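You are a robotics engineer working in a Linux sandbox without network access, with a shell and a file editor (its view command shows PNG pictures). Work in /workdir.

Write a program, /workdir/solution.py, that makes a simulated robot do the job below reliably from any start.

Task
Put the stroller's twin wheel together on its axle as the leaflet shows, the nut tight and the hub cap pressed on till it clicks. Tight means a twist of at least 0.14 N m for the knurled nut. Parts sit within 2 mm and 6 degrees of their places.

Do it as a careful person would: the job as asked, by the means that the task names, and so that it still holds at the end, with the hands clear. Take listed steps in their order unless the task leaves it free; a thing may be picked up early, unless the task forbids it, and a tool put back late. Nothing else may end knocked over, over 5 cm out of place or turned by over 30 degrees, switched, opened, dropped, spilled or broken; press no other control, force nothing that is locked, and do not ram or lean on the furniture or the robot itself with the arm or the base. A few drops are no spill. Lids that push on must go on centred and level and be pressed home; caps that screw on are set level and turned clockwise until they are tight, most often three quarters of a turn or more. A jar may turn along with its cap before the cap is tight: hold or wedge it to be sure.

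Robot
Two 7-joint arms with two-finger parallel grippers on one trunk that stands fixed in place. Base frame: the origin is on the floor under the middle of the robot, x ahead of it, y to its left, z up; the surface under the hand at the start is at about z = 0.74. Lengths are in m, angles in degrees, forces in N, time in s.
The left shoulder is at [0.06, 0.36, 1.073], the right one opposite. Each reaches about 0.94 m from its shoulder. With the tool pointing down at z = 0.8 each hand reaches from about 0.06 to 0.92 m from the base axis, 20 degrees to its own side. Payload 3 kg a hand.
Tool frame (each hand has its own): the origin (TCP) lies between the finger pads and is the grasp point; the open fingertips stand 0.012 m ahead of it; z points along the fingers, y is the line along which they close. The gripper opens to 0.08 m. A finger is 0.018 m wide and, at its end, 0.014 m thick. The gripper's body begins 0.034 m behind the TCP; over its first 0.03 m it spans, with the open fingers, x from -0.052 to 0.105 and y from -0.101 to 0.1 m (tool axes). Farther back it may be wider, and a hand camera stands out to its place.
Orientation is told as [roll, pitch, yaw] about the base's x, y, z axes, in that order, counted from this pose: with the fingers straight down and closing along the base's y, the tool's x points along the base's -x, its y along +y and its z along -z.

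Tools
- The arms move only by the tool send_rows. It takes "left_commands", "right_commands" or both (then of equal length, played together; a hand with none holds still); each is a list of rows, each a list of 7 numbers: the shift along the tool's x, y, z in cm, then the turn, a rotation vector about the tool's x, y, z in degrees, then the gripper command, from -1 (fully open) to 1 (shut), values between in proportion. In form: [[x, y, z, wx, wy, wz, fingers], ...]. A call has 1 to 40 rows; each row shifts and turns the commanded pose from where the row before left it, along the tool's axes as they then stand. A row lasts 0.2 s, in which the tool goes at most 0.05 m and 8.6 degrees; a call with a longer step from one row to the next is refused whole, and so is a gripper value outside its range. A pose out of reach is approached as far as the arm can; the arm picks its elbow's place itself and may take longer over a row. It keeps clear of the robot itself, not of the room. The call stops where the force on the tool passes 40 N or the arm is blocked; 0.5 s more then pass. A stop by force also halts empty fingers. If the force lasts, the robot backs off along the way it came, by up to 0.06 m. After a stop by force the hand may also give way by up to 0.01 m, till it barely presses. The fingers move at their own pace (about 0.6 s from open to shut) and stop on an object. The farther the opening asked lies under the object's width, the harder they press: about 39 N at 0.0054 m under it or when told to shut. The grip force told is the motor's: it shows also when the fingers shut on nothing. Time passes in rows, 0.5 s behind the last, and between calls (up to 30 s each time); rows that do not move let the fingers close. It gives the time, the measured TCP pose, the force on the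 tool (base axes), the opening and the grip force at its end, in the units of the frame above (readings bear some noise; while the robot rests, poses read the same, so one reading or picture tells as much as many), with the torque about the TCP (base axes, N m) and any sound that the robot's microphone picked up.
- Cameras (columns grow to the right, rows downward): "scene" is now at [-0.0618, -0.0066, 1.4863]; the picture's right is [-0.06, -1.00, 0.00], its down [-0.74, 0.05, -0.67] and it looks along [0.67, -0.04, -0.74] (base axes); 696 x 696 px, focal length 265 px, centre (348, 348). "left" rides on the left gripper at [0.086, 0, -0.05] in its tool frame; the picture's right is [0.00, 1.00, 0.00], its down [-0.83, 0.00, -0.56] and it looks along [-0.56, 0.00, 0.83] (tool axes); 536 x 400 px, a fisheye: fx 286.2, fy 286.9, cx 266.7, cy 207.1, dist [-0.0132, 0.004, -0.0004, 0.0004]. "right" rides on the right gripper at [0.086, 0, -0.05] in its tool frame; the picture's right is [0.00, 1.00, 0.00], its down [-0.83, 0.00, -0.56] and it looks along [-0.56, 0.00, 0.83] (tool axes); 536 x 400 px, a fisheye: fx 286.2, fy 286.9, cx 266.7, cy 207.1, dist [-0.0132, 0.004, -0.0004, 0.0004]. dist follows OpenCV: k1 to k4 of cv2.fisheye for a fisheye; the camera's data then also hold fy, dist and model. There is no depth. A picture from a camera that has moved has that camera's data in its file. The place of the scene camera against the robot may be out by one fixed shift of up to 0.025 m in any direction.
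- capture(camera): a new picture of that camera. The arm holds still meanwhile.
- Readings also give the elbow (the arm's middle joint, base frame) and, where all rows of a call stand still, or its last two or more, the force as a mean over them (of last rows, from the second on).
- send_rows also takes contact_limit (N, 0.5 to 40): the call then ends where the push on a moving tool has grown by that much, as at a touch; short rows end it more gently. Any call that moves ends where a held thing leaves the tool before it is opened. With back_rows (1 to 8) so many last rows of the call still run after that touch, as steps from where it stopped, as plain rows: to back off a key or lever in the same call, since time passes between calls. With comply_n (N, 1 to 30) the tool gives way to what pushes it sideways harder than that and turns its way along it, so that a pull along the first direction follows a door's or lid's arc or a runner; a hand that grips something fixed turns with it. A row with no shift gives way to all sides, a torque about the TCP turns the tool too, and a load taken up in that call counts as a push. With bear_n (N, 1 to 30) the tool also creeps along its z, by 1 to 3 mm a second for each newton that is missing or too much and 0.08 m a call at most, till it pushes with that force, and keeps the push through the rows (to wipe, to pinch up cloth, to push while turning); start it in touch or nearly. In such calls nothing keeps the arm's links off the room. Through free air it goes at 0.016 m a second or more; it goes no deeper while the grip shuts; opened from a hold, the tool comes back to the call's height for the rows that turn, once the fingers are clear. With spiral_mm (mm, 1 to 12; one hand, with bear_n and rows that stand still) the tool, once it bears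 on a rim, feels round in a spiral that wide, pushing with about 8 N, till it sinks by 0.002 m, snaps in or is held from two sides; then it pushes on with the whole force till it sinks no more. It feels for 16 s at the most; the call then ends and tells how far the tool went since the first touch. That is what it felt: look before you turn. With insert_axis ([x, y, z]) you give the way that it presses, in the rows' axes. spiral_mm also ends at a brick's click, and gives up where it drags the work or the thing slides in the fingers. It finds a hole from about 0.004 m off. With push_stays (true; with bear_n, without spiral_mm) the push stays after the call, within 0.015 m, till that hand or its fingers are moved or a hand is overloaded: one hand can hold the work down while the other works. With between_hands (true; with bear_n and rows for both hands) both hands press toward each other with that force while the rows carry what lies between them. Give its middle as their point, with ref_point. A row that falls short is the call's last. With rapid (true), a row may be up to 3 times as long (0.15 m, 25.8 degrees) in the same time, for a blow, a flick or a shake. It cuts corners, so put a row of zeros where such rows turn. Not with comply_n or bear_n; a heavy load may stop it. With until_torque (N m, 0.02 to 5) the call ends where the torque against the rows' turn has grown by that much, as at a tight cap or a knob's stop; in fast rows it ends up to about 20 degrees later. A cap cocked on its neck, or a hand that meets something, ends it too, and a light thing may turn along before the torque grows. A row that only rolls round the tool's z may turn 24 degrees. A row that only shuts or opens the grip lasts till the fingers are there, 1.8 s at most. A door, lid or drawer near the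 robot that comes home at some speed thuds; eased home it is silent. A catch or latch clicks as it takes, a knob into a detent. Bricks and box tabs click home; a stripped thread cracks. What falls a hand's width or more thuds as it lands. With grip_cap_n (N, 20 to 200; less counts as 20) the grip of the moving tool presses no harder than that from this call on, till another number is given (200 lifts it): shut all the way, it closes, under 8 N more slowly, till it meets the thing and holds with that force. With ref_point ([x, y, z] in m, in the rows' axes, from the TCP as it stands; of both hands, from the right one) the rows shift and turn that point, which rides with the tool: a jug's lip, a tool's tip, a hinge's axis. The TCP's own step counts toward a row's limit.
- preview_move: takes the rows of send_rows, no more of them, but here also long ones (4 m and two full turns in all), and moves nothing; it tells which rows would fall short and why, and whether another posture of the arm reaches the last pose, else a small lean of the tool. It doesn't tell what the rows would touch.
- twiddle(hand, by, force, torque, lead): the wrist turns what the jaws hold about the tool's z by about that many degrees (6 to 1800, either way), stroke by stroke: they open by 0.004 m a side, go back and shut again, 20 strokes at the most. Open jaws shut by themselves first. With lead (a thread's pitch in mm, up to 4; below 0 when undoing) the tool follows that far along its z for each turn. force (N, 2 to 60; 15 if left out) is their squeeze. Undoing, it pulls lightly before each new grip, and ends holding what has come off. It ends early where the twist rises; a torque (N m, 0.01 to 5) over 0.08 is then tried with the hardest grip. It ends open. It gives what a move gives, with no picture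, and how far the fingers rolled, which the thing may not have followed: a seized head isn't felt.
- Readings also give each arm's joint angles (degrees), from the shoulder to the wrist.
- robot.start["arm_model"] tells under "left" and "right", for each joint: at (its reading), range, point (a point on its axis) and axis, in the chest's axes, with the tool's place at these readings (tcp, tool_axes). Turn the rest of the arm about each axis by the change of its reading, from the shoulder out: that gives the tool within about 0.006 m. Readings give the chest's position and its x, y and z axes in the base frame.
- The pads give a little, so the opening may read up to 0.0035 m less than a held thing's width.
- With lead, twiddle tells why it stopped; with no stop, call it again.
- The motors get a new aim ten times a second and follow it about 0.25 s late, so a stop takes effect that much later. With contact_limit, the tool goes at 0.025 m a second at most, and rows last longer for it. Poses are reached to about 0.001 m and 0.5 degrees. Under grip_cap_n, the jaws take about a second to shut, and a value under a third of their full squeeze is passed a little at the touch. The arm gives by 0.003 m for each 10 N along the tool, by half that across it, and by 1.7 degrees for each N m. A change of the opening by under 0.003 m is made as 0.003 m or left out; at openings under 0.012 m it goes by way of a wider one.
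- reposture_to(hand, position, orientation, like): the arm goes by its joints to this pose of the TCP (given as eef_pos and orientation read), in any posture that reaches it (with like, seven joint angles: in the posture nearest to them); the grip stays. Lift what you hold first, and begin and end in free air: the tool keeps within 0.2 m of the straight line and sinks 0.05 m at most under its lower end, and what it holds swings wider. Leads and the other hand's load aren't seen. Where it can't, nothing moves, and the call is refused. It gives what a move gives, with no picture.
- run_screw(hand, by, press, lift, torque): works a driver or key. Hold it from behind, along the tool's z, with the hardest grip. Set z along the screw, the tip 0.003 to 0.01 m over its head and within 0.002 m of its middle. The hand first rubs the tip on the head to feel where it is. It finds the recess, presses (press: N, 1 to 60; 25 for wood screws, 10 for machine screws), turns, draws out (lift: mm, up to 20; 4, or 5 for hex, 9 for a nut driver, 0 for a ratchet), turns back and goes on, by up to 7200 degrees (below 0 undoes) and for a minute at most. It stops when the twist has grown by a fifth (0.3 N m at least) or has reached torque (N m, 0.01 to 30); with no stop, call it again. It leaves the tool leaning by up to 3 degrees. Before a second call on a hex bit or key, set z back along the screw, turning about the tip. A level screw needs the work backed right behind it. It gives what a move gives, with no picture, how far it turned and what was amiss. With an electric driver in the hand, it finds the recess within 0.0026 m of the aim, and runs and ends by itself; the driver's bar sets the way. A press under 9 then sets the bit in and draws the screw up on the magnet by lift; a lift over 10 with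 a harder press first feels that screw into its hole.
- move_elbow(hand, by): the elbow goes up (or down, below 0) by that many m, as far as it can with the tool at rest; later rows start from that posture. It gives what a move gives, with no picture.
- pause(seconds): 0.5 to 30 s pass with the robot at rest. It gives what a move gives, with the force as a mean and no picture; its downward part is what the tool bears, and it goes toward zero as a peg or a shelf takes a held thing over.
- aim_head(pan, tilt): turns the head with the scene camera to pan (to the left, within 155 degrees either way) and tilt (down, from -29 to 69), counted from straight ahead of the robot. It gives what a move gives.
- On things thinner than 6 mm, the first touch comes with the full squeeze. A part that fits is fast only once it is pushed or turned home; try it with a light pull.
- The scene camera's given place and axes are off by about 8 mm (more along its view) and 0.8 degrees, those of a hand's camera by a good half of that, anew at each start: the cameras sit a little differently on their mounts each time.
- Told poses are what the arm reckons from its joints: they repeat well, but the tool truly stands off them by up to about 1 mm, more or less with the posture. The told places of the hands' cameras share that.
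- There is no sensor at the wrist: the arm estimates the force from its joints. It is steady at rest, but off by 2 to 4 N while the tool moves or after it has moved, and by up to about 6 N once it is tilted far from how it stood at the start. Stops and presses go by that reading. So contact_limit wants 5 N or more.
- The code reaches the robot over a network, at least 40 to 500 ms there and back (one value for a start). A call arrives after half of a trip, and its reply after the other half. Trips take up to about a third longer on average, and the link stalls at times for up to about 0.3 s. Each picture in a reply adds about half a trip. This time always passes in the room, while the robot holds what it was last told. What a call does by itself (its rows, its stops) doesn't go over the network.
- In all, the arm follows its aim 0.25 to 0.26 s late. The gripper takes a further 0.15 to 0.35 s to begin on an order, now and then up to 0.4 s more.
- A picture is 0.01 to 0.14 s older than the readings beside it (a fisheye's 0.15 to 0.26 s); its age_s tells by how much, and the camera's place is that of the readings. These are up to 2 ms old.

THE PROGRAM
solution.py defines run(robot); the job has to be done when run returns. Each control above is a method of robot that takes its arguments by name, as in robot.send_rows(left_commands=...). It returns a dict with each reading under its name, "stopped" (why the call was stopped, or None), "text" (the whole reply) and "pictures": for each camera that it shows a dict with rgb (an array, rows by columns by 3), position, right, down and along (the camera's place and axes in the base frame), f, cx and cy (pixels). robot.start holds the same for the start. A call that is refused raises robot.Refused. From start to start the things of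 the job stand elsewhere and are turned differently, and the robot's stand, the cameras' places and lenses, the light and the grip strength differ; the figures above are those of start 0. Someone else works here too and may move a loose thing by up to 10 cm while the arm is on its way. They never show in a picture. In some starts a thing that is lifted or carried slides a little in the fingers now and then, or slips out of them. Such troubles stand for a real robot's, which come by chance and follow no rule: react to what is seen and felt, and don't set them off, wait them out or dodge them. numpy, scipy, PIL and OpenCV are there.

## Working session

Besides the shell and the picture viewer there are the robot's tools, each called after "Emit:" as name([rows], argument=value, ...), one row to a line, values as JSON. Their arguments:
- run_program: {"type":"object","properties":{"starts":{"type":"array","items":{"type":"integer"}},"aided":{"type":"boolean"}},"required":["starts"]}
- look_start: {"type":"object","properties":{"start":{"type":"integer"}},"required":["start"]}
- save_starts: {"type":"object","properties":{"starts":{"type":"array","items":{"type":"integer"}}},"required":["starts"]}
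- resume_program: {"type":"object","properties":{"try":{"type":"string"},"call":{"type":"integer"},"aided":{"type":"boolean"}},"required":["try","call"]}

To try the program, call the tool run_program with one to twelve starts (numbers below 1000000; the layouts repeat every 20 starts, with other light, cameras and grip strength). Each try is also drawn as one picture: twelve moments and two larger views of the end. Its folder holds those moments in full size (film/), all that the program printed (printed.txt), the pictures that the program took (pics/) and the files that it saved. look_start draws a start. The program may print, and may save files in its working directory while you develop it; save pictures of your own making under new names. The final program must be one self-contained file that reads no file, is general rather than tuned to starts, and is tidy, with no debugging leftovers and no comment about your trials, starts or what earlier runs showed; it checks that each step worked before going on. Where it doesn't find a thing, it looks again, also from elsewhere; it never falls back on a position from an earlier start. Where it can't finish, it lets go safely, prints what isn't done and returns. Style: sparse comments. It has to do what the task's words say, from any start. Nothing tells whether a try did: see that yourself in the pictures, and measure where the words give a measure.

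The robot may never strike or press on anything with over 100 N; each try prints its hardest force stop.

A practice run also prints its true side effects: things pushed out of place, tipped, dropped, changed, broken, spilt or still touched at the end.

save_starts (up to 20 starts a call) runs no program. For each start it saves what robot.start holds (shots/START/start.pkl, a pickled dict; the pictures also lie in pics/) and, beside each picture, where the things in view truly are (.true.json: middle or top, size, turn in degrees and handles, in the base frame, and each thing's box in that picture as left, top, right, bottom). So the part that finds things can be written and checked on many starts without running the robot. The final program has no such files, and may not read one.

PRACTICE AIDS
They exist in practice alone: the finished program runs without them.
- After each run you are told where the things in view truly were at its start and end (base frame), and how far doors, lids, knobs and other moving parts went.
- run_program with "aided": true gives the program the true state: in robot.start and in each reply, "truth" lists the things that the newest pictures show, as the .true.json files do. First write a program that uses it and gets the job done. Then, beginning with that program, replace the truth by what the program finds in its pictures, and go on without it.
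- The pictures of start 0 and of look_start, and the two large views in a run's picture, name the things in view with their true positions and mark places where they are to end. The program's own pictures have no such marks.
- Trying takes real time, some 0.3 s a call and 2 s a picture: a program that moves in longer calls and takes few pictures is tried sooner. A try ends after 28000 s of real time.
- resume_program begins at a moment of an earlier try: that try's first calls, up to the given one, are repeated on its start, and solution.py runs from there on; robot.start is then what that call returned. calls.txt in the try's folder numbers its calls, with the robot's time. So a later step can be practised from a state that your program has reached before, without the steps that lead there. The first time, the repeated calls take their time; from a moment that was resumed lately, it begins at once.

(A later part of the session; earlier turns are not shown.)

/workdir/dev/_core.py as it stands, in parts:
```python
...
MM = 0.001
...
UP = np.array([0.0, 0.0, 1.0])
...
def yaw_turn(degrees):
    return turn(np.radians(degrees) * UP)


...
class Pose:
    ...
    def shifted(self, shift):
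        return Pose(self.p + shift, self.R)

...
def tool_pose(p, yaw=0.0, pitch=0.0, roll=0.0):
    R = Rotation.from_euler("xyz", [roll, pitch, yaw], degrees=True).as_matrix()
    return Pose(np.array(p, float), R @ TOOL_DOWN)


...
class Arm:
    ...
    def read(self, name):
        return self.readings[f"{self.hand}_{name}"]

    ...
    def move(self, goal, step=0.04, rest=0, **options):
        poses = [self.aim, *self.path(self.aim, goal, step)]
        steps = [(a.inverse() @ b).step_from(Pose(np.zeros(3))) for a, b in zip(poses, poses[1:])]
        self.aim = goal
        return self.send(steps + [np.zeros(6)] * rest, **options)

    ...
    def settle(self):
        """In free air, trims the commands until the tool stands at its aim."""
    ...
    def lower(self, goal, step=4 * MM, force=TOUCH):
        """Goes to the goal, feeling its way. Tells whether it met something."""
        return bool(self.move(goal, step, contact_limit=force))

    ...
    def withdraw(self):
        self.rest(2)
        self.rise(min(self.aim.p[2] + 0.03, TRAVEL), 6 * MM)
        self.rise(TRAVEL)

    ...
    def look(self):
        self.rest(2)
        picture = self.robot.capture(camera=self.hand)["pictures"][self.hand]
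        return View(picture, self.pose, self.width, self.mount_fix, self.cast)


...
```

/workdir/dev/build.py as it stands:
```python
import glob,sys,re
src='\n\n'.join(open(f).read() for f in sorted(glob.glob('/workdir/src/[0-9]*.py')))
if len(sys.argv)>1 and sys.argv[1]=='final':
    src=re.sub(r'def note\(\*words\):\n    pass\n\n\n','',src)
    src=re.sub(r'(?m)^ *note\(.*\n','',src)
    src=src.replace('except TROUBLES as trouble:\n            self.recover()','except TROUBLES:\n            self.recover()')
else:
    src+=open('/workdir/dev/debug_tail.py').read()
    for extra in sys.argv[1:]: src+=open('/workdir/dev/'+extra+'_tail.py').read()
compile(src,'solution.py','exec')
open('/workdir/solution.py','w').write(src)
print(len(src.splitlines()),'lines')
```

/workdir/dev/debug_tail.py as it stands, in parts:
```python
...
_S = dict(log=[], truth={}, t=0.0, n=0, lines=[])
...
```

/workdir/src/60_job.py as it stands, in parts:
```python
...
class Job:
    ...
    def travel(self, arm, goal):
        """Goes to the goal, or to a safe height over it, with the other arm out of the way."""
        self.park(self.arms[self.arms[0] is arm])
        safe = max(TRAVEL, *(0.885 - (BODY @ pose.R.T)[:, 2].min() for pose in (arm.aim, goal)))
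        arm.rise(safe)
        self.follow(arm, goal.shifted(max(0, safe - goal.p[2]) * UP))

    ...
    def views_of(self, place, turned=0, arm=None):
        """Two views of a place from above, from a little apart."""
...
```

View /tmp/a.png

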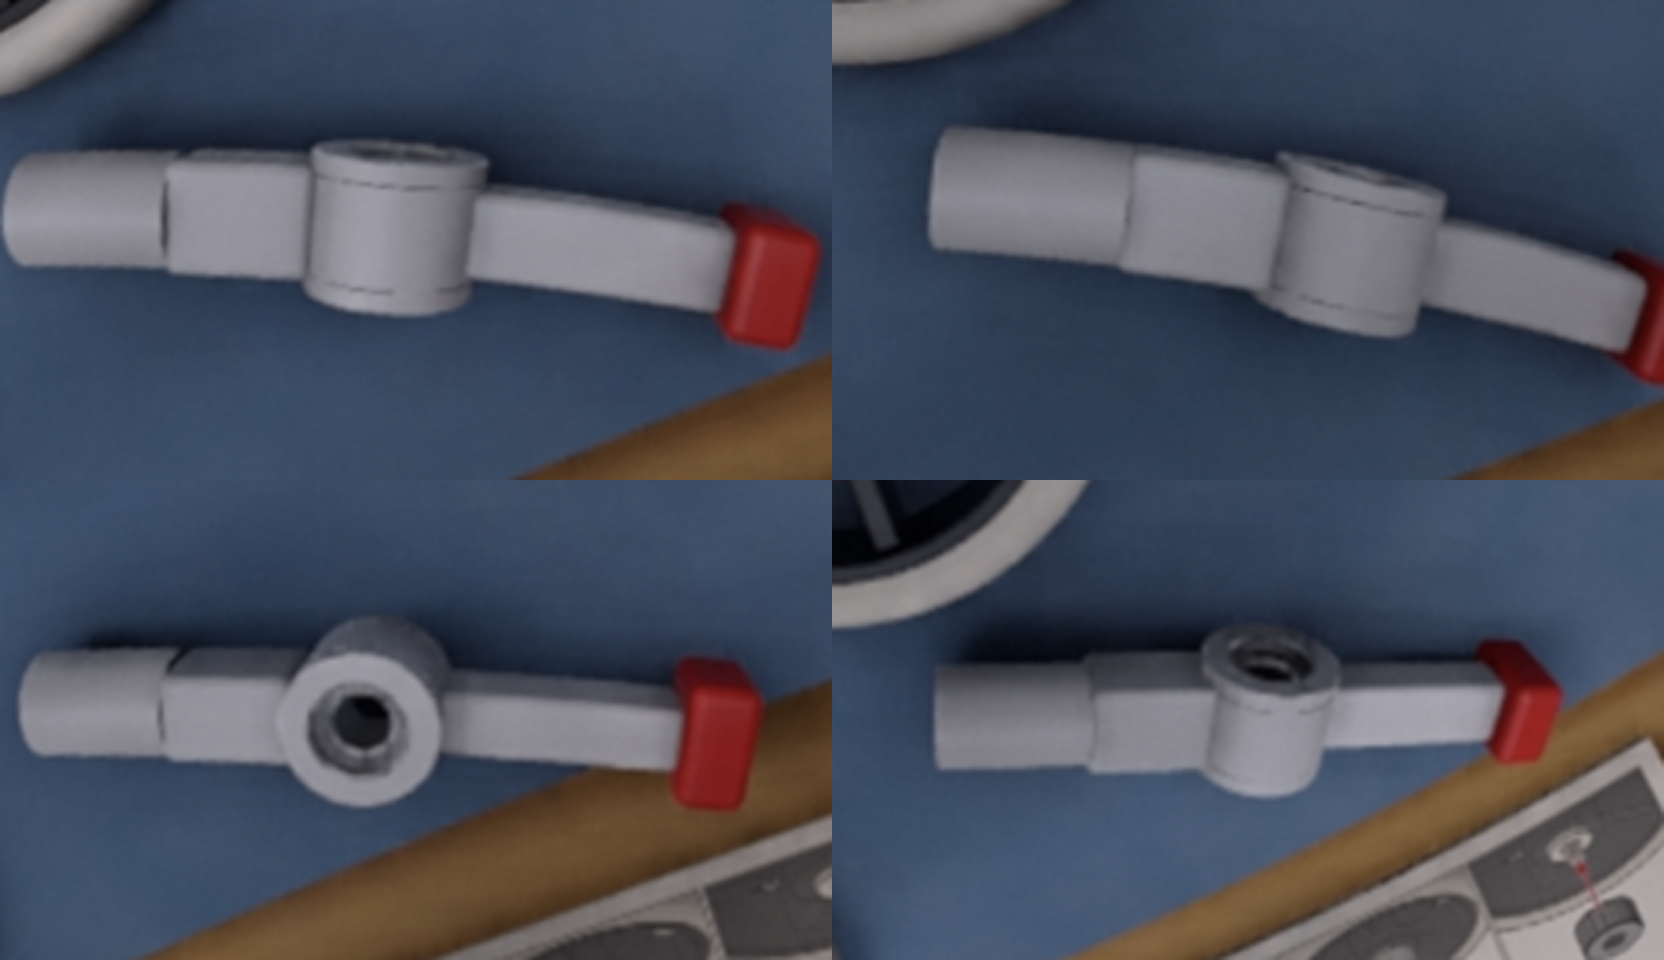

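```bash
cd /workdir
cd dev; cat > tip_tail.py <<'E'


def _br(arm):
    arm.look()
    return [t for t in _S['now'] if t['name'] == 'leg bracket'][0]
def _tip(self):
    arm = self.arms[1]; arm.cast = np.array([0.02, 0.02, 4.65])
    t = _br(arm); print(t)
    c = np.array(t['centre']); bar = yaw_turn(t['yaw'])[:, 0]; d = np.cross(UP, bar); d *= np.sign(d[0])
    for turned in (0, 60, -50):
        self.views_of(c, turned, arm)
    yaw = np.degrees(np.arctan2(d[1], d[0])) - 90
    for k in range(2):
        foot = c - 19 * MM * UP + 16 * MM * d
        def at(a):
            a = np.radians(a); back, up = 32 * MM, 32 * MM
            tip = foot + (-back * np.cos(a) + up * np.sin(a)) * d + (back * np.sin(a) + up * np.cos(a)) * UP
            return tool_pose(tip + 40 * MM * d + 12 * MM * UP, yaw)
        self.travel(arm, at(0).shifted(-6 * MM * d)); arm.lower(at(0).shifted(-6 * MM * d)); arm.settle()
        for a in range(0, 61, 10):
            arm.move(at(a), 2 * MM); t = _br(arm); print(a, np.round((t['centre'] - c) / MM), t['tilt'], t['yaw'], arm.read('wrist_force'), end=' | ')
        arm.withdraw(); t = _br(arm); print('end', t['centre'], t['tilt'])
        if t['tilt'] < 20 or t['tilt'] > 160: break
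        c = np.array(t['centre'])
Job.work = _tip
Job.park = lambda *a: None
E
cd ..; python3 dev/build.py tip
```

```text
1964 lines
```

Emit:
resume_program(try="035_start713", call=354, aided=true)

```text
start 713: the program ran to its end; ended at 535 s after 61 calls; force stops 0; side effects: none; picture: runs/039_start713/film.png
truly, at the start (base frame, m): axle wheel middle [0.586, 0.014, 0.807], turned -178.0 degrees; brake ring middle [0.498, 0.14, 0.751], turned 135.0 degrees; nylon washer middle [0.573, 0.21, 0.759], turned -90.0 degrees; ball bearing middle [0.643, 0.245, 0.761], turned -90.0 degrees; spacer sleeve middle [0.79, 0.214, 0.761], turned 110.0 degrees; ball bearing middle [0.643, 0.305, 0.761], turned -90.0 degrees; nylon washer middle [0.573, 0.265, 0.759], turned -90.0 degrees; loose wheel middle [0.724, -0.177, 0.763], turned 77.0 degrees; nylon washer middle [0.573, 0.32, 0.759], turned -90.0 degrees; leg bracket middle [0.764, 0.043, 0.766], turned -118.0 degrees; knurled nut middle [0.536, -0.095, 0.756], turned 165.0 degrees; hub cap middle [0.602, -0.348, 0.765], turned 94.0 degrees; blue work board middle [0.658, -0.015, 0.749], turned -90.0 degrees
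truly, at the end (base frame, m): axle wheel middle [0.586, 0.014, 0.807], turned -178.0 degrees; brake ring middle [0.586, 0.014, 0.78], turned 45.0 degrees; nylon washer middle [0.586, 0.014, 0.785], turned -66.0 degrees; ball bearing middle [0.586, 0.014, 0.79], turned -112.0 degrees; spacer sleeve middle [0.586, 0.014, 0.805], turned 65.0 degrees; ball bearing middle [0.643, 0.305, 0.761], turned -90.0 degrees; nylon washer middle [0.573, 0.265, 0.759], turned -90.0 degrees; loose wheel middle [0.724, -0.177, 0.763], turned 77.0 degrees; leg bracket middle [0.761, 0.039, 0.766], turned -121.0 degrees; knurled nut middle [0.553, -0.183, 0.756], turned 165.0 degrees; hub cap middle [0.602, -0.348, 0.765], turned 94.0 degrees; twin wheel leaflet middle [0.946, -0.024, 0.873], turned -90.0 degrees; blue work board middle [0.658, -0.015, 0.749], turned -90.0 degrees; orange toddler top middle [0.929, 0.368, 0.764], its own corners (two of the hem, then the upper outer ends) [[0.942, 0.465, 0.745], [1.017, 0.282, 0.743], [0.953, 0.325, 0.748], [0.874, 0.363, 0.743]], the middle of its top edge [0.995, 0.392, 0.741], 20% lying open
{'name': 'leg bracket', 'centre': [0.73, 0.058, 0.769], 'size': [0.181, 0.038, 0.032], 'yaw': -123.0, 'tilt': 90, 'foot_top_z': [0.747, 0.791]}
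0 [0. 0. 0.] 90 -123.0 [-1.0, 3.5, 0.6] | 10 [ 3. -2.  2.] 83 -122.0 [-1.0, 3.7, 1.2] | 20 [ 7. -4.  4.] 72 -122.0 [0.3, 4.3, 1.0] | 30 [10. -6.  5.] 63 -122.0 [-0.4, 4.4, 0.5] | 40 [14. -9.  5.] 51 -121.0 [-1.5, 3.3, -0.2] | 50 [ 31. -19.  -3.] 0 -121.0 [0.5, 2.6, 0.1] | 60 [ 31. -19.  -3.] 0 -121.0 [-0.7, 2.1, 0.3] | end [0.761, 0.039, 0.766] 0
The twin wheel is assembled, with the nut tight and the cap clicked on.
cpu 0 s; flags:  spirals 0
```

```bash
cd /workdir; ls; ls dev; wc -l src/*.py; ls -d */ | head -80
```

```text
dev
pics
runs
shots
solution.py
src
src_old
start0
_core.py
a.png
b.png
base0.py
base1.py
build.py
c.png
call.py
crop.py
data.py
debug_tail.py
drift.py
drift2.py
drift3.py
ed.py
elb2.py
elbow.py
final_023.py
final_029.py
final_035.py
kin.py
l0.png
l1.png
l2.png
l3.png
l4.png
l5.png
lay.py
lg.sh
lint.py
m0.png
m1.png
m2.png
m3.png
m4.png
mc.py
mont.py
mont2.py
mounts.pkl
moved.py
near_tail.py
nut_tail.py
nutlog.py
nutnull.py
offline.py
pics.py
press.py
recover_tail.py
replay.py
say_tail.py
sheet.py
slips.py
sol_016.py
sol_022.py
spir.py
stuck_tail.py
t_cal.py
t_col.py
t_fall.py
t_fall2.py
t_far.py
t_find.py
t_geo.py
t_hand.py
t_hand2.py
t_hand3.py
t_hand4.py
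t_hand5.py
t_lie.py
t_lie2.py
t_loc.py
t_mouth.py
t_near.py
t_open.py
t_open2.py
t_peg.py
t_plan.py
t_plan2.py
t_rag.py
t_seat.py
t_seat2.py
t_sheet.py
t_spots.py
t_survey.py
t_up.py
tip_tail.py
tumb.py
tumble_tail.py
twists.py
vis0.py
  401 src/10_vision.py
  344 src/20_find.py
  197 src/30_bench.py
  227 src/40_arm.py
  126 src/50_plan.py
  580 src/60_job.py
 1875 total
dev/
pics/
runs/
shots/
src/
src_old/
start0/
```

```bash
cd /workdir; cat src/60_job.py
```

```text
# ---------------------------------------------------------------- the job

SURVEYS = [([(0.46, 0.26), (0.68, 0.28), (0.66, 0.06)], 0.98),
           ([(0.48, 0.12), (0.62, 0.33), (0.72, 0.14)], 0.97),
           ([(0.44, 0.2), (0.56, 0.08), (0.74, 0.3), (0.72, 0.08)], 0.95)]
CLOSE_SURVEY = [(0.42, 0.05), (0.46, 0.27), (0.6, 0.35), (0.78, 0.32), (0.76, 0.08), (0.6, 0.1)]
SEATED = 3.5 * MM
PITCH = 1.25 * MM
TIGHT = 0.2
TROUBLES = (Setback, ValueError, IndexError, cv2.error)


def note(*words):
    pass


def joined(views_by_arm):
    return [view for views in views_by_arm.values() for view in views]


class Job:
    def __init__(self, robot):
        readings = dict(robot.start)
        self.arms = [Arm(robot, hand, readings) for hand in ("right", "left")]
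        self.bench = None
        self.axle_seen_by = None

    @property
    def axle(self):
        return self.bench.axle

    @property
    def tip(self):
        return self.axle.top

    def arms_near(self, place):
        return sorted(self.arms, key=lambda arm: apart(place, arm.shoulder))

    def attempt(self, step, *args):
        """Runs a step and tells whether it worked. If not, the hands are left empty and clear."""
        try:
            step(*args)
            return True
        except TROUBLES as trouble:
            note("SETBACK", trouble)
            self.recover()
            return False

    def recover(self):
        self.axle_seen_by = None
        for arm in self.arms:
            arm.aim = arm.pose
            with suppress(Setback):
                if arm.thing and not self.on_axle(arm.carried):
                    arm.rise(TRAVEL, 0.01)
                    self.lay_down(arm)
            with suppress(Setback):
                if arm.thing and not self.on_axle(arm.carried):
                    arm.lower(arm.aim.shifted((TABLE - arm.carried.foot) * UP))
            with suppress(Setback):
                if arm.opening == 0:
                    arm.let_go()
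                arm.rise(TRAVEL, 0.01)

    # ---- getting about

    def follow(self, arm, goal):
        """Goes to the goal through free air, by a way nearer to the robot if reach or obstacles call for it."""
        heights = self.bench and self.bench.heights(10 * MM)

        def trouble(route):
            poses = [pose for a, b in zip([arm.aim, *route], route) for pose in arm.path(a, b, 0.02)]
            excess = [arm.stretch(pose) - WRIST_REACH for pose in poses]
            excess += [self.bench.lift_needed(heights, pose.place(BODY)) for pose in poses if self.bench]
            return np.clip(excess, 0, None).sum()

        routes = [[pose.shifted([x - pose.p[0], 0, 0]) for pose in (arm.aim, goal) if pose.p[0] > x] + [goal]
                  for x in (1.0, 0.76, 0.68, 0.6, 0.52, 0.44)]
        for waypoint in min(routes, key=trouble):
            for leg in arm.path(arm.aim, waypoint, 0.3, 60):
                arm.straighten()
                stopped = arm.move(leg, 0.03 if arm.thing else 0.04)
                if stopped:
                    raise Setback(f"the {arm.hand} hand was stopped on its way ({stopped})")
        arm.straighten()

    def park(self, arm):
        if apart(arm.aim.p, arm.home.p) > 0.01:
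            arm.rise(TRAVEL)
            self.follow(arm, arm.home)

    def travel(self, arm, goal):
        """Goes to the goal, or to a safe height over it, with the other arm out of the way."""
        self.park(self.arms[self.arms[0] is arm])
        safe = max(TRAVEL, *(0.885 - (BODY @ pose.R.T)[:, 2].min() for pose in (arm.aim, goal)))
        arm.rise(safe)
        self.follow(arm, goal.shifted(max(0, safe - goal.p[2]) * UP))

    def view_from(self, arm, place, yaw):
        """A view from a place, or from as near to it as the hand can get."""
        pose = tool_pose(place, yaw)
        heights = self.bench and self.bench.heights(15 * MM)
        for _ in range(80):
            blocked = self.bench and self.bench.lift_needed(heights, pose.place(BODY)) > 0
            if arm.stretch(pose) < WRIST_REACH - 0.01 and pose.p[1] * SIDE[arm.hand] > -ACROSS and not blocked:
                break
            pose = pose.shifted(0.005 * unit((arm.shoulder * [1, 0.8, 1] - pose.p) * [1, 1, 0]))
        self.travel(arm, pose)
        return arm.look()

    def views_of(self, place, turned=0, arm=None):
        """Two views of a place from above, from a little apart."""
        arm = arm or self.arms_near(place)[0]
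        arm.opening = OPEN
        yaw = arm.middle_yaw(place) + (45 - turned) * SIDE[arm.hand]
        R = tool_pose(place, yaw).R
        offsets = ([-45 * MM, 40 * MM, 0], [-25 * MM, -40 * MM, 0])
        return [self.view_from(arm, np.r_[place[:2], TRAVEL] + R @ offset, yaw) for offset in offsets]

    # ---- getting to know the bench

    def survey(self, spots, height, yaw=0):
        """Each hand's views of the table, from spots on its own side."""
        views = {}
        for arm in self.arms:
            arm.opening, side = OPEN, SIDE[arm.hand]
            views[arm] = [self.view_from(arm, [x, y * side, height], yaw * side) for x, y in spots]
            arm.cast = colour_cast(views[arm]) if arm.cast is None else arm.cast
            for view in views[arm]:
                view.cast = arm.cast
        return views

    def calibrate(self, arm):
        """Learns how the camera sits on the hand from views all round the axle wheel."""
        centre, side, views = self.axle.pose.p, SIDE[arm.hand], []
        for twist, height, aside in ((100, 0.92, 0), (45, 0.96, 0.09), (45, 0.96, -0.09), (10, 0.92, 0),
                                     (-35, 0.99, 0), (-80, 0.92, 0)):
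            yaw = arm.middle_yaw(centre) + twist * side
            place = np.r_[centre[:2], height] + aside * yaw_turn(yaw)[:, 1]
            views.append(self.view_from(arm, place, yaw))
        fix, pose, share = calibrate(views, self.axle.pose, arm.mount_fix, self.axle.foot)
        level = BOARD if pose.tilt < 1.5 and self.bench.level_for(WHEEL, pose.p) == BOARD else TABLE
        fix, pose, share = calibrate(views, pose, fix, level)
        note("calibrate", arm.hand, np.round(fix[:3] / MM, 1), np.round(np.degrees(fix[3:]), 2), "share %.2f" % share, Thing(AXLE, pose))
        if share < 0.7:
            raise Setback(f"the {arm.hand} camera's views of the axle wheel do not agree")
        arm.mount_fix, self.axle_seen_by = fix, arm
        self.axle.pose = pose if pose.tilt > 1.5 else Pose(pose.p)

    def take_stock(self, spots, height):
        """Maps the bench, calibrates the hands' cameras on the axle wheel and lists the parts."""
        views = self.survey(spots, height)
        self.bench = Bench(joined(views))
        self.bench.find_axle(joined(views))
        for arm in self.arms[::-1]:
            self.calibrate(arm)
            for view in views[arm]:
                view.remount(arm.mount_fix)
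        self.bench = Bench(joined(views), self.axle)
        self.bench.find_parts(joined(views))
        note("stock", *self.bench.things)

    def inspect(self, thing):
        """Measures a thing from close by, following it if it was moved. Tells whether it is there."""
        place, others = thing.pose.p, self.bench.without(thing)
        for turned in (0, 60):
            for _ in range(2):
                views = self.views_of(place, turned)
                found = [locate(s, views, self.bench.lowest_near(s.pose.p, thing.kind.sweep + 15 * MM))
                         for s in others.candidates(thing.kind, views, place)[:3]]
                note("inspect", *found)
                best = max((t for t in found if t.score > SURE and not others.taken(t.middle)), default=None,
                           key=lambda t: t.score - apart(t.pose.p, place))
                if best is None:
                    break
                if apart(best.pose.p, place) < 0.03:
                    thing.pose = pedal_turn(best.pose, best.view) if best.kind is BRACKET else best.pose
                    thing.lost = False
                    thing.inverted = self.mouth_on_top(best) if best.kind is CAP and best.lying else best.inverted
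                    return True
                place = best.pose.p
        return False

    def mouth_on_top(self, cap):
        """Looks at both ends of a cap on its side. Tells whether the open one is where its pose has the top."""
        arm, (x, y, _) = self.arms_near(cap.middle)[0], cap.pose.axis
        yaw = arm.middle_yaw(cap.middle)
        yaw += (np.degrees(np.arctan2(-x, y)) - yaw + 90) % 180 - 90
        above = np.r_[cap.middle[:2], TRAVEL] + 0.04 * yaw_turn(yaw)[:, 0]
        top, bottom = (openness(cap, end, self.view_from(arm, above + 0.11 * end.axis * [1, 1, 0], yaw))
                       for end in (cap.pose, cap.other_end))
        return top > bottom

    def look_everywhere(self, last_place):
        """Yields views of the table, then of where each wheel stood, then of the table from another side."""
        views = joined(self.survey(CLOSE_SURVEY, 0.97))
        self.bench.map_bare(views)
        yield views
        wheels = [t for t in self.bench.things if t.kind.radius == WHEEL.radius and not t.lost]
        for wheel in sorted(wheels, key=lambda t: apart(t.pose.p, last_place)):
            place = wheel.pose.p
            if any(self.attempt(self.shake_out, wheel) for _ in range(2)):
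                yield self.views_of(place) + self.views_of(place, 90)
        yield joined(self.survey(CLOSE_SURVEY, 0.94, -60))

    def find(self, thing):
        """Measures a thing where it is believed to be, or else searches for it."""
        if self.inspect(thing):
            return
        thing.lose(thing.pose.p)
        tried = []
        for views in self.look_everywhere(thing.pose.p):
            for sighting in self.bench.without(thing).candidates(thing.kind, views)[:4]:
                note("sighting", sighting)
                if sighting.score > 0.3 and all(apart(sighting.pose.p, place) > 0.015 for place in tried):
                    tried.append(sighting.pose.p)
                    thing.lose(sighting.pose.p)
                    if self.inspect(thing):
                        return
        thing.lose(self.tip)
        raise Setback(f"the {thing.kind.name} is not to be found")

    def track_axle(self, arm, views):
        """Measures where the axle stands from the rim of its upper wheel. Tells whether it is still near."""
        guess, fits = self.axle.pose, []
        for kind in (AXLE, TWIN) if self.bench.next_kind is WHEEL else (self.axle.kind,):
            spread = leeway(3, 3, 0.2, 0.02, 0.02, 1) if kind is AXLE else leeway(3, 3, 1, 1, 1, 1)
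            for start in (guess, *best_guesses(kind.edges, views[0], [guess], lattice((10, 10, 0), 1), 1)):
                pose, share = fit(kind.edges, views, start, spread)
                fits.append((share, pose.place(kind.bands_at * UP)))
        share, centre = max(fits, key=lambda f: f[0])
        note("axle", arm.hand, "moved", np.round((centre - guess.p)[:2] / MM, 2), "share %.2f" % share, np.round([f[0] for f in fits], 2))
        self.axle_seen_by = arm if share > 0.25 else None
        if self.axle_seen_by:
            self.axle.pose = Pose(np.r_[centre[:2], guess.p[2]])
        return bool(self.axle_seen_by)

    def sight_axle(self, arm):
        """Makes sure of the axle's place as this arm reckons it, following the wheel if it was moved."""
        if self.axle_seen_by is arm:
            return
        if self.axle.lost or not self.track_axle(arm, self.views_of(self.tip, arm=arm)):
            self.find(self.axle)
            self.stand_axle()

    # ---- taking and laying down

    def close_on(self, thing, grip):
        """Goes down round a thing, with a last look on the way, and grips it."""
        kind, arm = thing.kind, grip.arm
        top = max(place[2] for place, _ in thing.discs())
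        lowest = grip.tool.place(finger_points(kind.width, grip.opening))[:, 2].min()
        poised = grip.tool.shifted((top + 8 * MM - lowest) * UP)
        arm.opening = OPEN if kind.width < 30 * MM else grip.opening
        self.travel(arm, poised)
        if arm.lower(poised, 5 * MM, 10):
            raise Setback(f"something is in the way over the {kind.name}")
        level = thing.pose.tilt < 1 and not self.on_axle(thing)
        spread = leeway(3, 3, 0.05, 0.05, 0.05, 0.05) if level else leeway(1.5, 1.5, 1, 3, 3, 3)
        pose, share = fit(thing.edges, [arm.look()], thing.pose, spread, reaches=(5, 3, 2, 1.5, 1.2))
        shift = (Thing(kind, pose).top - thing.top) * [1, 1, 0]
        note("pregrasp", np.round(shift / MM, 2), "share %.2f" % share)
        if share < 0.25 or np.linalg.norm(shift) > 4 * MM:
            raise Setback(f"the {kind.name} is not where it was")
        thing.pose, arm.opening = pose, grip.opening
        arm.move(poised.shifted(shift), rest=2)
        arm.settle()
        if arm.lower(grip.tool.shifted(shift - 4 * MM * grip.grounded * UP), 1.2 * MM):
            note("touch %.1f" % ((arm.pose.p[2] - grip.tool.p[2]) / MM))
            if arm.pose.p[2] > grip.tool.p[2] + 2.5 * MM:
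                tips = [[0, side * (grip.opening / 2 + 7 * MM), FINGERTIP] for side in (1, -1)]
                self.bench.bumps = list(arm.pose.place(np.array(tips)))
                raise Setback(f"the fingers met something at the {kind.name}")
            arm.rise(arm.aim.p[2] + 0.5 * MM)
        arm.rise(grip.tool.p[2] - 1.5 * MM)
        arm.rest()
        self.bench.bumps = []
        arm.clasp(thing)

    def check_neighbours(self, thing):
        """Follows up the parts that may have been moved next to a thing, where the fingers met something."""
        for other in self.bench.things:
            place = other.pose.p
            if other not in (thing, self.axle) and apart(place, thing.pose.p) < 0.14 + other.kind.sweep:
                if self.inspect(other) and apart(place, other.pose.p) > 0.015:
                    self.bench.bumps = []

    def pick_up(self, thing, make_room=True):
        """Finds a thing and lifts it with the hand that suits best. Returns the grip."""
        if self.bench.bumps:
            self.check_neighbours(thing)
        self.find(thing)
        grip = plan_grip(self.bench, self.arms_near(thing.pose.p), thing)
        if not grip and make_room:
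            self.make_room(thing)
            return self.pick_up(thing, make_room=False)
        if not grip:
            raise Setback(f"there is no room to grip the {thing.kind.name}")
        note("grip", grip.arm.hand, np.round(grip.arm.angles(grip.tool)), "open %.3f firm %d gr %d cost %.1f" % (grip.opening, grip.firm, grip.grounded, grip.cost), thing)
        if thing is self.axle:
            self.axle_seen_by = None
        self.close_on(thing, grip)
        grip.arm.rise(grip.arm.aim.p[2] + 0.02, 5 * MM)
        note("took", grip.arm.width, grip.arm.carried)
        return grip

    def lay_down(self, arm, least=0.0):
        """Stands the held thing on a free spot, at least so far from where it was."""
        bench, thing = self.bench, arm.thing
        goal = plan_set_down(bench, arm, bench.free_spots(thing, arm.hand, least))
        self.travel(arm, goal)
        if not arm.lower(goal.shifted(10 * MM * UP), 5 * MM):
            arm.lower(goal.shifted(-3 * MM * UP), 0.8 * MM, 6)
        note("laid", (arm.pose.p - goal.p) / MM, np.round(arm.angles(goal)), arm.carried)
        arm.let_go()
        top = np.r_[thing.middle[:2], bench.floor[bench.grid.index(thing.middle)] + thing.kind.height]
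        thing.pose = Pose(top, upright(thing.pose.R, UP))

    def move_aside(self, thing, least=0.0, make_room=True):
        self.lay_down(self.pick_up(thing, make_room).arm, least)

    def make_room(self, thing):
        """Moves the neighbour that is in the way of gripping a thing."""
        def gap(other):
            return apart(other.pose.p, thing.pose.p) - other.kind.sweep

        near = sorted((t for t in self.bench.things if t is not thing and not t.lost and gap(t) < 0.12), key=gap)
        culprits = [t for t in near if plan_grip(self.bench.without(t), self.arms, thing)]
        note("ROOM", *culprits)
        for other in (culprits or near)[:2]:
            if self.attempt(self.move_aside, other, 0.08, False):
                return

    def shake_out(self, wheel):
        """Lifts a wheel, tips out what may lie in it and stands it elsewhere."""
        arm = self.pick_up(wheel, False).arm
        arm.rise(arm.aim.p[2] + 0.045, 0.01)
        level, centre = arm.aim, arm.carried.middle
        heights = self.bench.without(wheel).heights(10 * MM)
        for roll in (40, -40):
            poses = [Pose(centre + R @ (level.p - centre), R @ level.R)
                     for R in (turn(np.radians(k * roll) * level.R[:, 0]) for k in (0.5, 1, 0.5, 0))]
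            if all(arm.reaches(p) and self.bench.lift_needed(heights, p.place(BODY)) < 0 for p in poses):
                note("tilt", roll)
                for pose in poses:
                    arm.move(pose, 0.02, rest=1)
        self.lay_down(arm, 0.17)

    def stand_axle(self):
        """Makes the axle wheel lie level where both hands reach it."""
        axle, bench = self.axle, self.bench
        for least in (0, 0, 0.08, 0.12, 0):
            on_edge = 0 < bench.inset(bench.on_board)[bench.grid.index(axle.pose.p)] < 35 * MM
            if axle.pose.tilt < 1 and not on_edge and shared_room(self.tip) > 0:
                return
            self.attempt(self.move_aside, axle, least)
            self.find(axle)
        raise Setback("the axle wheel could not be laid level")

    def clear_round_axle(self):
        """Moves away the small parts that the hand could no longer get at under the bracket and the upper wheel."""
        for thing in self.bench.things:
            if thing.kind in (WASHER, BEARING, NUT, CAP) and apart(thing.pose.p, self.tip) < 0.165:
                self.attempt(self.move_aside, thing)

    def fetch(self, thing):
        """Takes a part in a grip that is fit for the axle, laying it better first if need be. Returns the arm."""
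        for least in (0, 0.03, 0, 0.06, 0.09):
            self.sight_axle(self.arms_near(thing.pose.p)[0])
            grip = self.pick_up(thing)
            if grip.firm:
                return grip.arm
            self.lay_down(grip.arm, least)
        raise Setback(f"the {thing.kind.name} could not be gripped squarely")

    # ---- on the axle

    def on_axle(self, part):
        return not part.kind.handle and apart(part.middle, self.tip) < 3.5 * MM and part.foot < self.tip[2] + 1 * MM

    def sunk(self, arm):
        """How far the held part's foot is below the tip of the axle."""
        return self.tip[2] - arm.carried.pose.p[2] + arm.thing.kind.height

    def sink(self, arm, depth, step, force=6):
        return arm.lower(arm.aim.shifted((self.sunk(arm) - depth) * UP), step, force)

    def measure_hold(self, arm, views):
        """Measures how the part lies in the hand. Tells whether it was plain to see."""
        hold, share = fit_in_hand(arm.thing.kind, arm.hold, views)
        note("in hand", np.round(hold.step_from(arm.hold) * [1e3, 1e3, 1e3, 57.3, 57.3, 57.3], 1), "share %.2f" % share, Held(arm, arm.thing.kind, hold))
        if share > 0.25:
            arm.hold = hold
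        return share > 0.25

    def line_up(self, arm):
        """Brings the held part upright over the axle, its foot just above the tip."""
        kind = arm.thing.kind
        yaw = plan_threading(self.bench, arm, self.tip + kind.height * UP)

        def above(gap):
            return over(self.tip + (kind.height + gap) * UP, yaw, arm.hold)

        beside = above(0.03)
        self.travel(arm, beside.shifted(-55 * MM * unit(beside.R[:, 0] * [1, 1, 0])))
        views = [arm.look()]
        arm.move(above(0.03), 0.02)
        arm.move(above(14 * MM), 0.01)
        views.append(arm.look())
        if not self.track_axle(arm, views):
            raise Setback("the axle wheel is not where it was")
        if not self.measure_hold(arm, views):
            raise Setback(f"the {kind.name} lies badly in the fingers")
        arm.move(above(3 * MM), 5 * MM, rest=1)
        arm.settle()

    def enter(self, arm):
        """Sets the held part's hole on the tip of the axle, and sees that it is really on."""
        kind = arm.thing.kind
        for _ in range(3):
            self.line_up(arm)
            met = self.sink(arm, 7 * MM, 0.8 * MM)
            note("enter", met, "%.1f" % (self.sunk(arm) / MM), arm.read("wrist_force"))
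            caught = met and self.sunk(arm) < 4 * MM
            if caught and kind is not NUT:
                arm.feel_round(3)
                note("SPIRAL", "%.1f" % (self.sunk(arm) / MM), arm.readings["stopped"])
            views = [arm.look()]
            if caught:
                self.track_axle(arm, views)
            plain, off = self.measure_hold(arm, views), apart(arm.carried.middle, self.tip)
            note("entered? off %.1f sunk %.1f tilt %.1f" % (off / MM, self.sunk(arm) / MM, arm.carried.pose.tilt))
            if kind is NUT and plain and off < 1.8 * MM and arm.carried.pose.tilt < 4:
                return
            if kind is not NUT and plain and off < 3.5 * MM and self.sunk(arm) > 3 * MM:
                return
            note("NOT ENTERED")
            arm.rise(arm.aim.p[2] + max(0, self.sunk(arm)) + 0.015, 3 * MM)
        raise Setback(f"the {kind.name} did not go on the axle")

    def slide_down(self, arm, seat):
        """Takes the held part down the axle as far as the hand can go, and lets it slide home."""
        kind, tool, sunk = arm.thing.kind, arm.pose, self.sunk(arm)
        below = self.axle.pose.p[2] + max([0] + [top for k, top in self.bench.stack if k.radius > kind.width / 2])
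        palm = (30 * MM - 6 * MM * np.hypot(*tool.axis[:2]) + tool.local(self.tip)[2]) / abs(tool.axis[2])
        fingers = tool.place(finger_points(kind.width, kind.width))[:, 2].min() - below - 1.5 * MM
        home = self.axle.kind.handle - seat + kind.height - 1 * MM
        depth = min(sunk + palm, sunk + fingers, home)
        if depth > sunk + 0.5 * MM:
            met = self.sink(arm, depth, 1.5 * MM)
            note("sink", met, "%.1f" % ((depth - self.sunk(arm)) / MM), arm.read("wrist_force"))
            if met and kind in (BRACKET, WHEEL) and self.sunk(arm) < depth - 3 * MM:
                arm.feel_round(2)
                note("SPIRAL", "%.1f" % ((depth - self.sunk(arm)) / MM), arm.readings["stopped"])
        self.axle.pose = Pose(np.r_[arm.carried.middle[:2], self.axle.pose.p[2]])
        arm.let_go()

    def wind(self, arm, span, step, **options):
        """Turns the held nut clockwise by so many degrees, bearing on it so that the wheel does not turn along."""
        steps = np.outer([0] * 4 + [-step] * int(span // step), np.r_[0, 0, 0, np.radians(arm.hold.axis)])
        push = float(np.clip(0.45 * arm.read("grasp_force"), 10, 14))
        arm.bear(steps, push, ref_point=arm.hold.p.tolist(), **options)
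        note("  wind %.0f left %.0f z %.4f" % (span, arm.twist(arm.pose) + TWIST, arm.pose.p[2]), arm.read("moment"), arm.read("wrist_force"), arm.width, bool(arm.readings['stopped']))

    def stroke(self, arm, beyond):
        """Turns the nut till it resists, and some degrees beyond. Returns the twist that falls away as the jaws open."""
        self.wind(arm, min(arm.twist(arm.pose) + TWIST - 14 - beyond, 288), 8, until_torque=0.25)
        self.wind(arm, beyond, 2)
        loaded = arm.read("moment")[2]
        arm.unclasp()
        note("  twist %.2f" % (loaded - arm.read("moment")[2]), "spring %.1f" % (arm.angles(arm.aim)[0] - arm.angles(arm.pose)[0]))
        return loaded - arm.read("moment")[2]

    def screw_down(self, arm, seat):
        """Runs the held nut down till it is tight. Joint friction can feign a twist, so it must last over strokes."""
        nut, top, borne = arm.thing, arm.carried.pose.p[2], 0.0
        for _ in range(28):
            start = arm.twist(arm.pose)
            twist = self.stroke(arm, 24 if borne else 6)
            borne = borne + twist if twist > TIGHT / 2 else 0.0
            if twist > TIGHT and borne > 4 * TIGHT:
                arm.withdraw()
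                return
            top = max(top - PITCH * (start - arm.twist(arm.pose)) / 360, self.axle.pose.p[2] + seat)
            nut.pose = Pose(np.r_[nut.middle[:2], top])
            grip = nut.pose.p + (FINGERTIP - NUT.depth) * UP
            arm.rise(grip[2])
            arm.move(tool_pose(grip, arm.middle_yaw(grip) + TWIST - 10))
            arm.lift_elbow()
            arm.rest()
            arm.settle()
            arm.clasp(nut)
        raise Setback("the nut does not get tight")

    def press_home(self, arm, seat):
        """Presses the held cap down over the nut till it clicks."""
        arm.heard = ""
        for force in (8, 14, 22, 30):
            self.sink(arm, self.axle.kind.handle - seat + CAP.height + 10 * MM, 0.8 * MM, force)
            note("cap", force, "%.1f" % (self.sunk(arm) / MM), arm.read("wrist_force"), arm.heard)
            if "snap" in arm.heard or "click" in arm.heard:
                arm.let_go()
                return
        raise Setback("the cap did not click")

    def drive_home(self, arm, seat):
        {NUT: self.screw_down, CAP: self.press_home}.get(arm.thing.kind, self.slide_down)(arm, seat)

    def put_on(self, part, seat):
        arm = self.fetch(part)
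        self.enter(arm)
        self.drive_home(arm, seat)

    def coax(self, part, seat):
        """Helps on a part that is on the axle but not home: by hand, or out of the hand's reach by shaking."""
        grip = plan_grip(self.bench, self.arms_near(self.tip), part)
        note("COAX", bool(grip))
        if grip and grip.firm:
            self.close_on(part, grip)
            self.drive_home(grip.arm, seat)
        else:
            self.shake_out(self.axle)
            part.lose(self.tip)

    def rise_on_axle(self, part, seat):
        """Looks for a part on the axle from several sides. Returns how far it is above its seat, or None."""
        arm = self.axle_seen_by or self.arms_near(self.tip)[0]
        twist = np.clip(arm.twist(arm.aim), -140, 140)
        arm.opening = OPEN
        for turns in ((0, 70), (140, 105), (35, 175)):
            self.sight_axle(arm)
            yaws = arm.middle_yaw(self.tip) + twist - np.copysign(turns, twist)
            views = [self.view_from(arm, np.r_[self.tip[:2], TRAVEL], yaw) for yaw in yaws]
            if not self.track_axle(arm, views):
                continue
            rise = height_on_axle(part.kind, self.axle.pose.shifted(seat * UP), self.tip, views)
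            note("on axle", rise and round(rise / MM, 1), Thing(part.kind, self.axle.pose.shifted((seat + (rise or 0)) * UP)))
            if rise is not None:
                part.pose, part.lost = Pose(self.axle.pose.p + (seat + rise) * UP, upright(part.pose.R, UP)), False
                return rise
        part.lose(self.tip)
        return None

    def mount(self, kind, seat):
        """Puts the next part on the axle, and does not leave off till it is seen in its place."""
        part = min((t for t in self.bench.things if t.kind is kind), key=lambda t: apart(t.pose.p, self.tip) - t.lost)
        rise = None
        for _ in range(7):
            driven = self.attempt(self.put_on if rise is None else self.coax, part, seat)
            rise = self.rise_on_axle(part, seat) if apart(part.pose.p, self.tip) < 0.03 else None
            if rise is not None and rise < SEATED and (driven or kind not in (NUT, CAP)):
                self.bench.add_to_axle(part, seat)
                return
        raise Setback(f"the {kind.name} could not be put in its place")

    def work(self):
        for arm in self.arms:
            arm.move(tool_pose([min(arm.aim.p[0], 0.46), arm.aim.p[1], 0.98]))
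        if not any(self.attempt(self.take_stock, *survey) for survey in SURVEYS):
            raise Setback("the wheel with the axle was not found")
        self.stand_axle()
        for kind, seat in STEPS:
            note("==", kind.name)
            if kind is BRACKET:
                self.clear_round_axle()
            self.mount(kind, seat)


def run(robot):
    job = Job(robot)
    try:
        job.work()
        print("The twin wheel is assembled, with the nut tight and the cap clicked on.")
    except TROUBLES as trouble:
        job.recover()
        left = STEPS[len(job.bench.stack) if job.bench else 0:]
        print(f"Not finished: {trouble}. Still to go on: {', '.join(kind.name for kind, _ in left)}.")
    with suppress(Setback):
        for arm in job.arms:
            job.park(arm)
```

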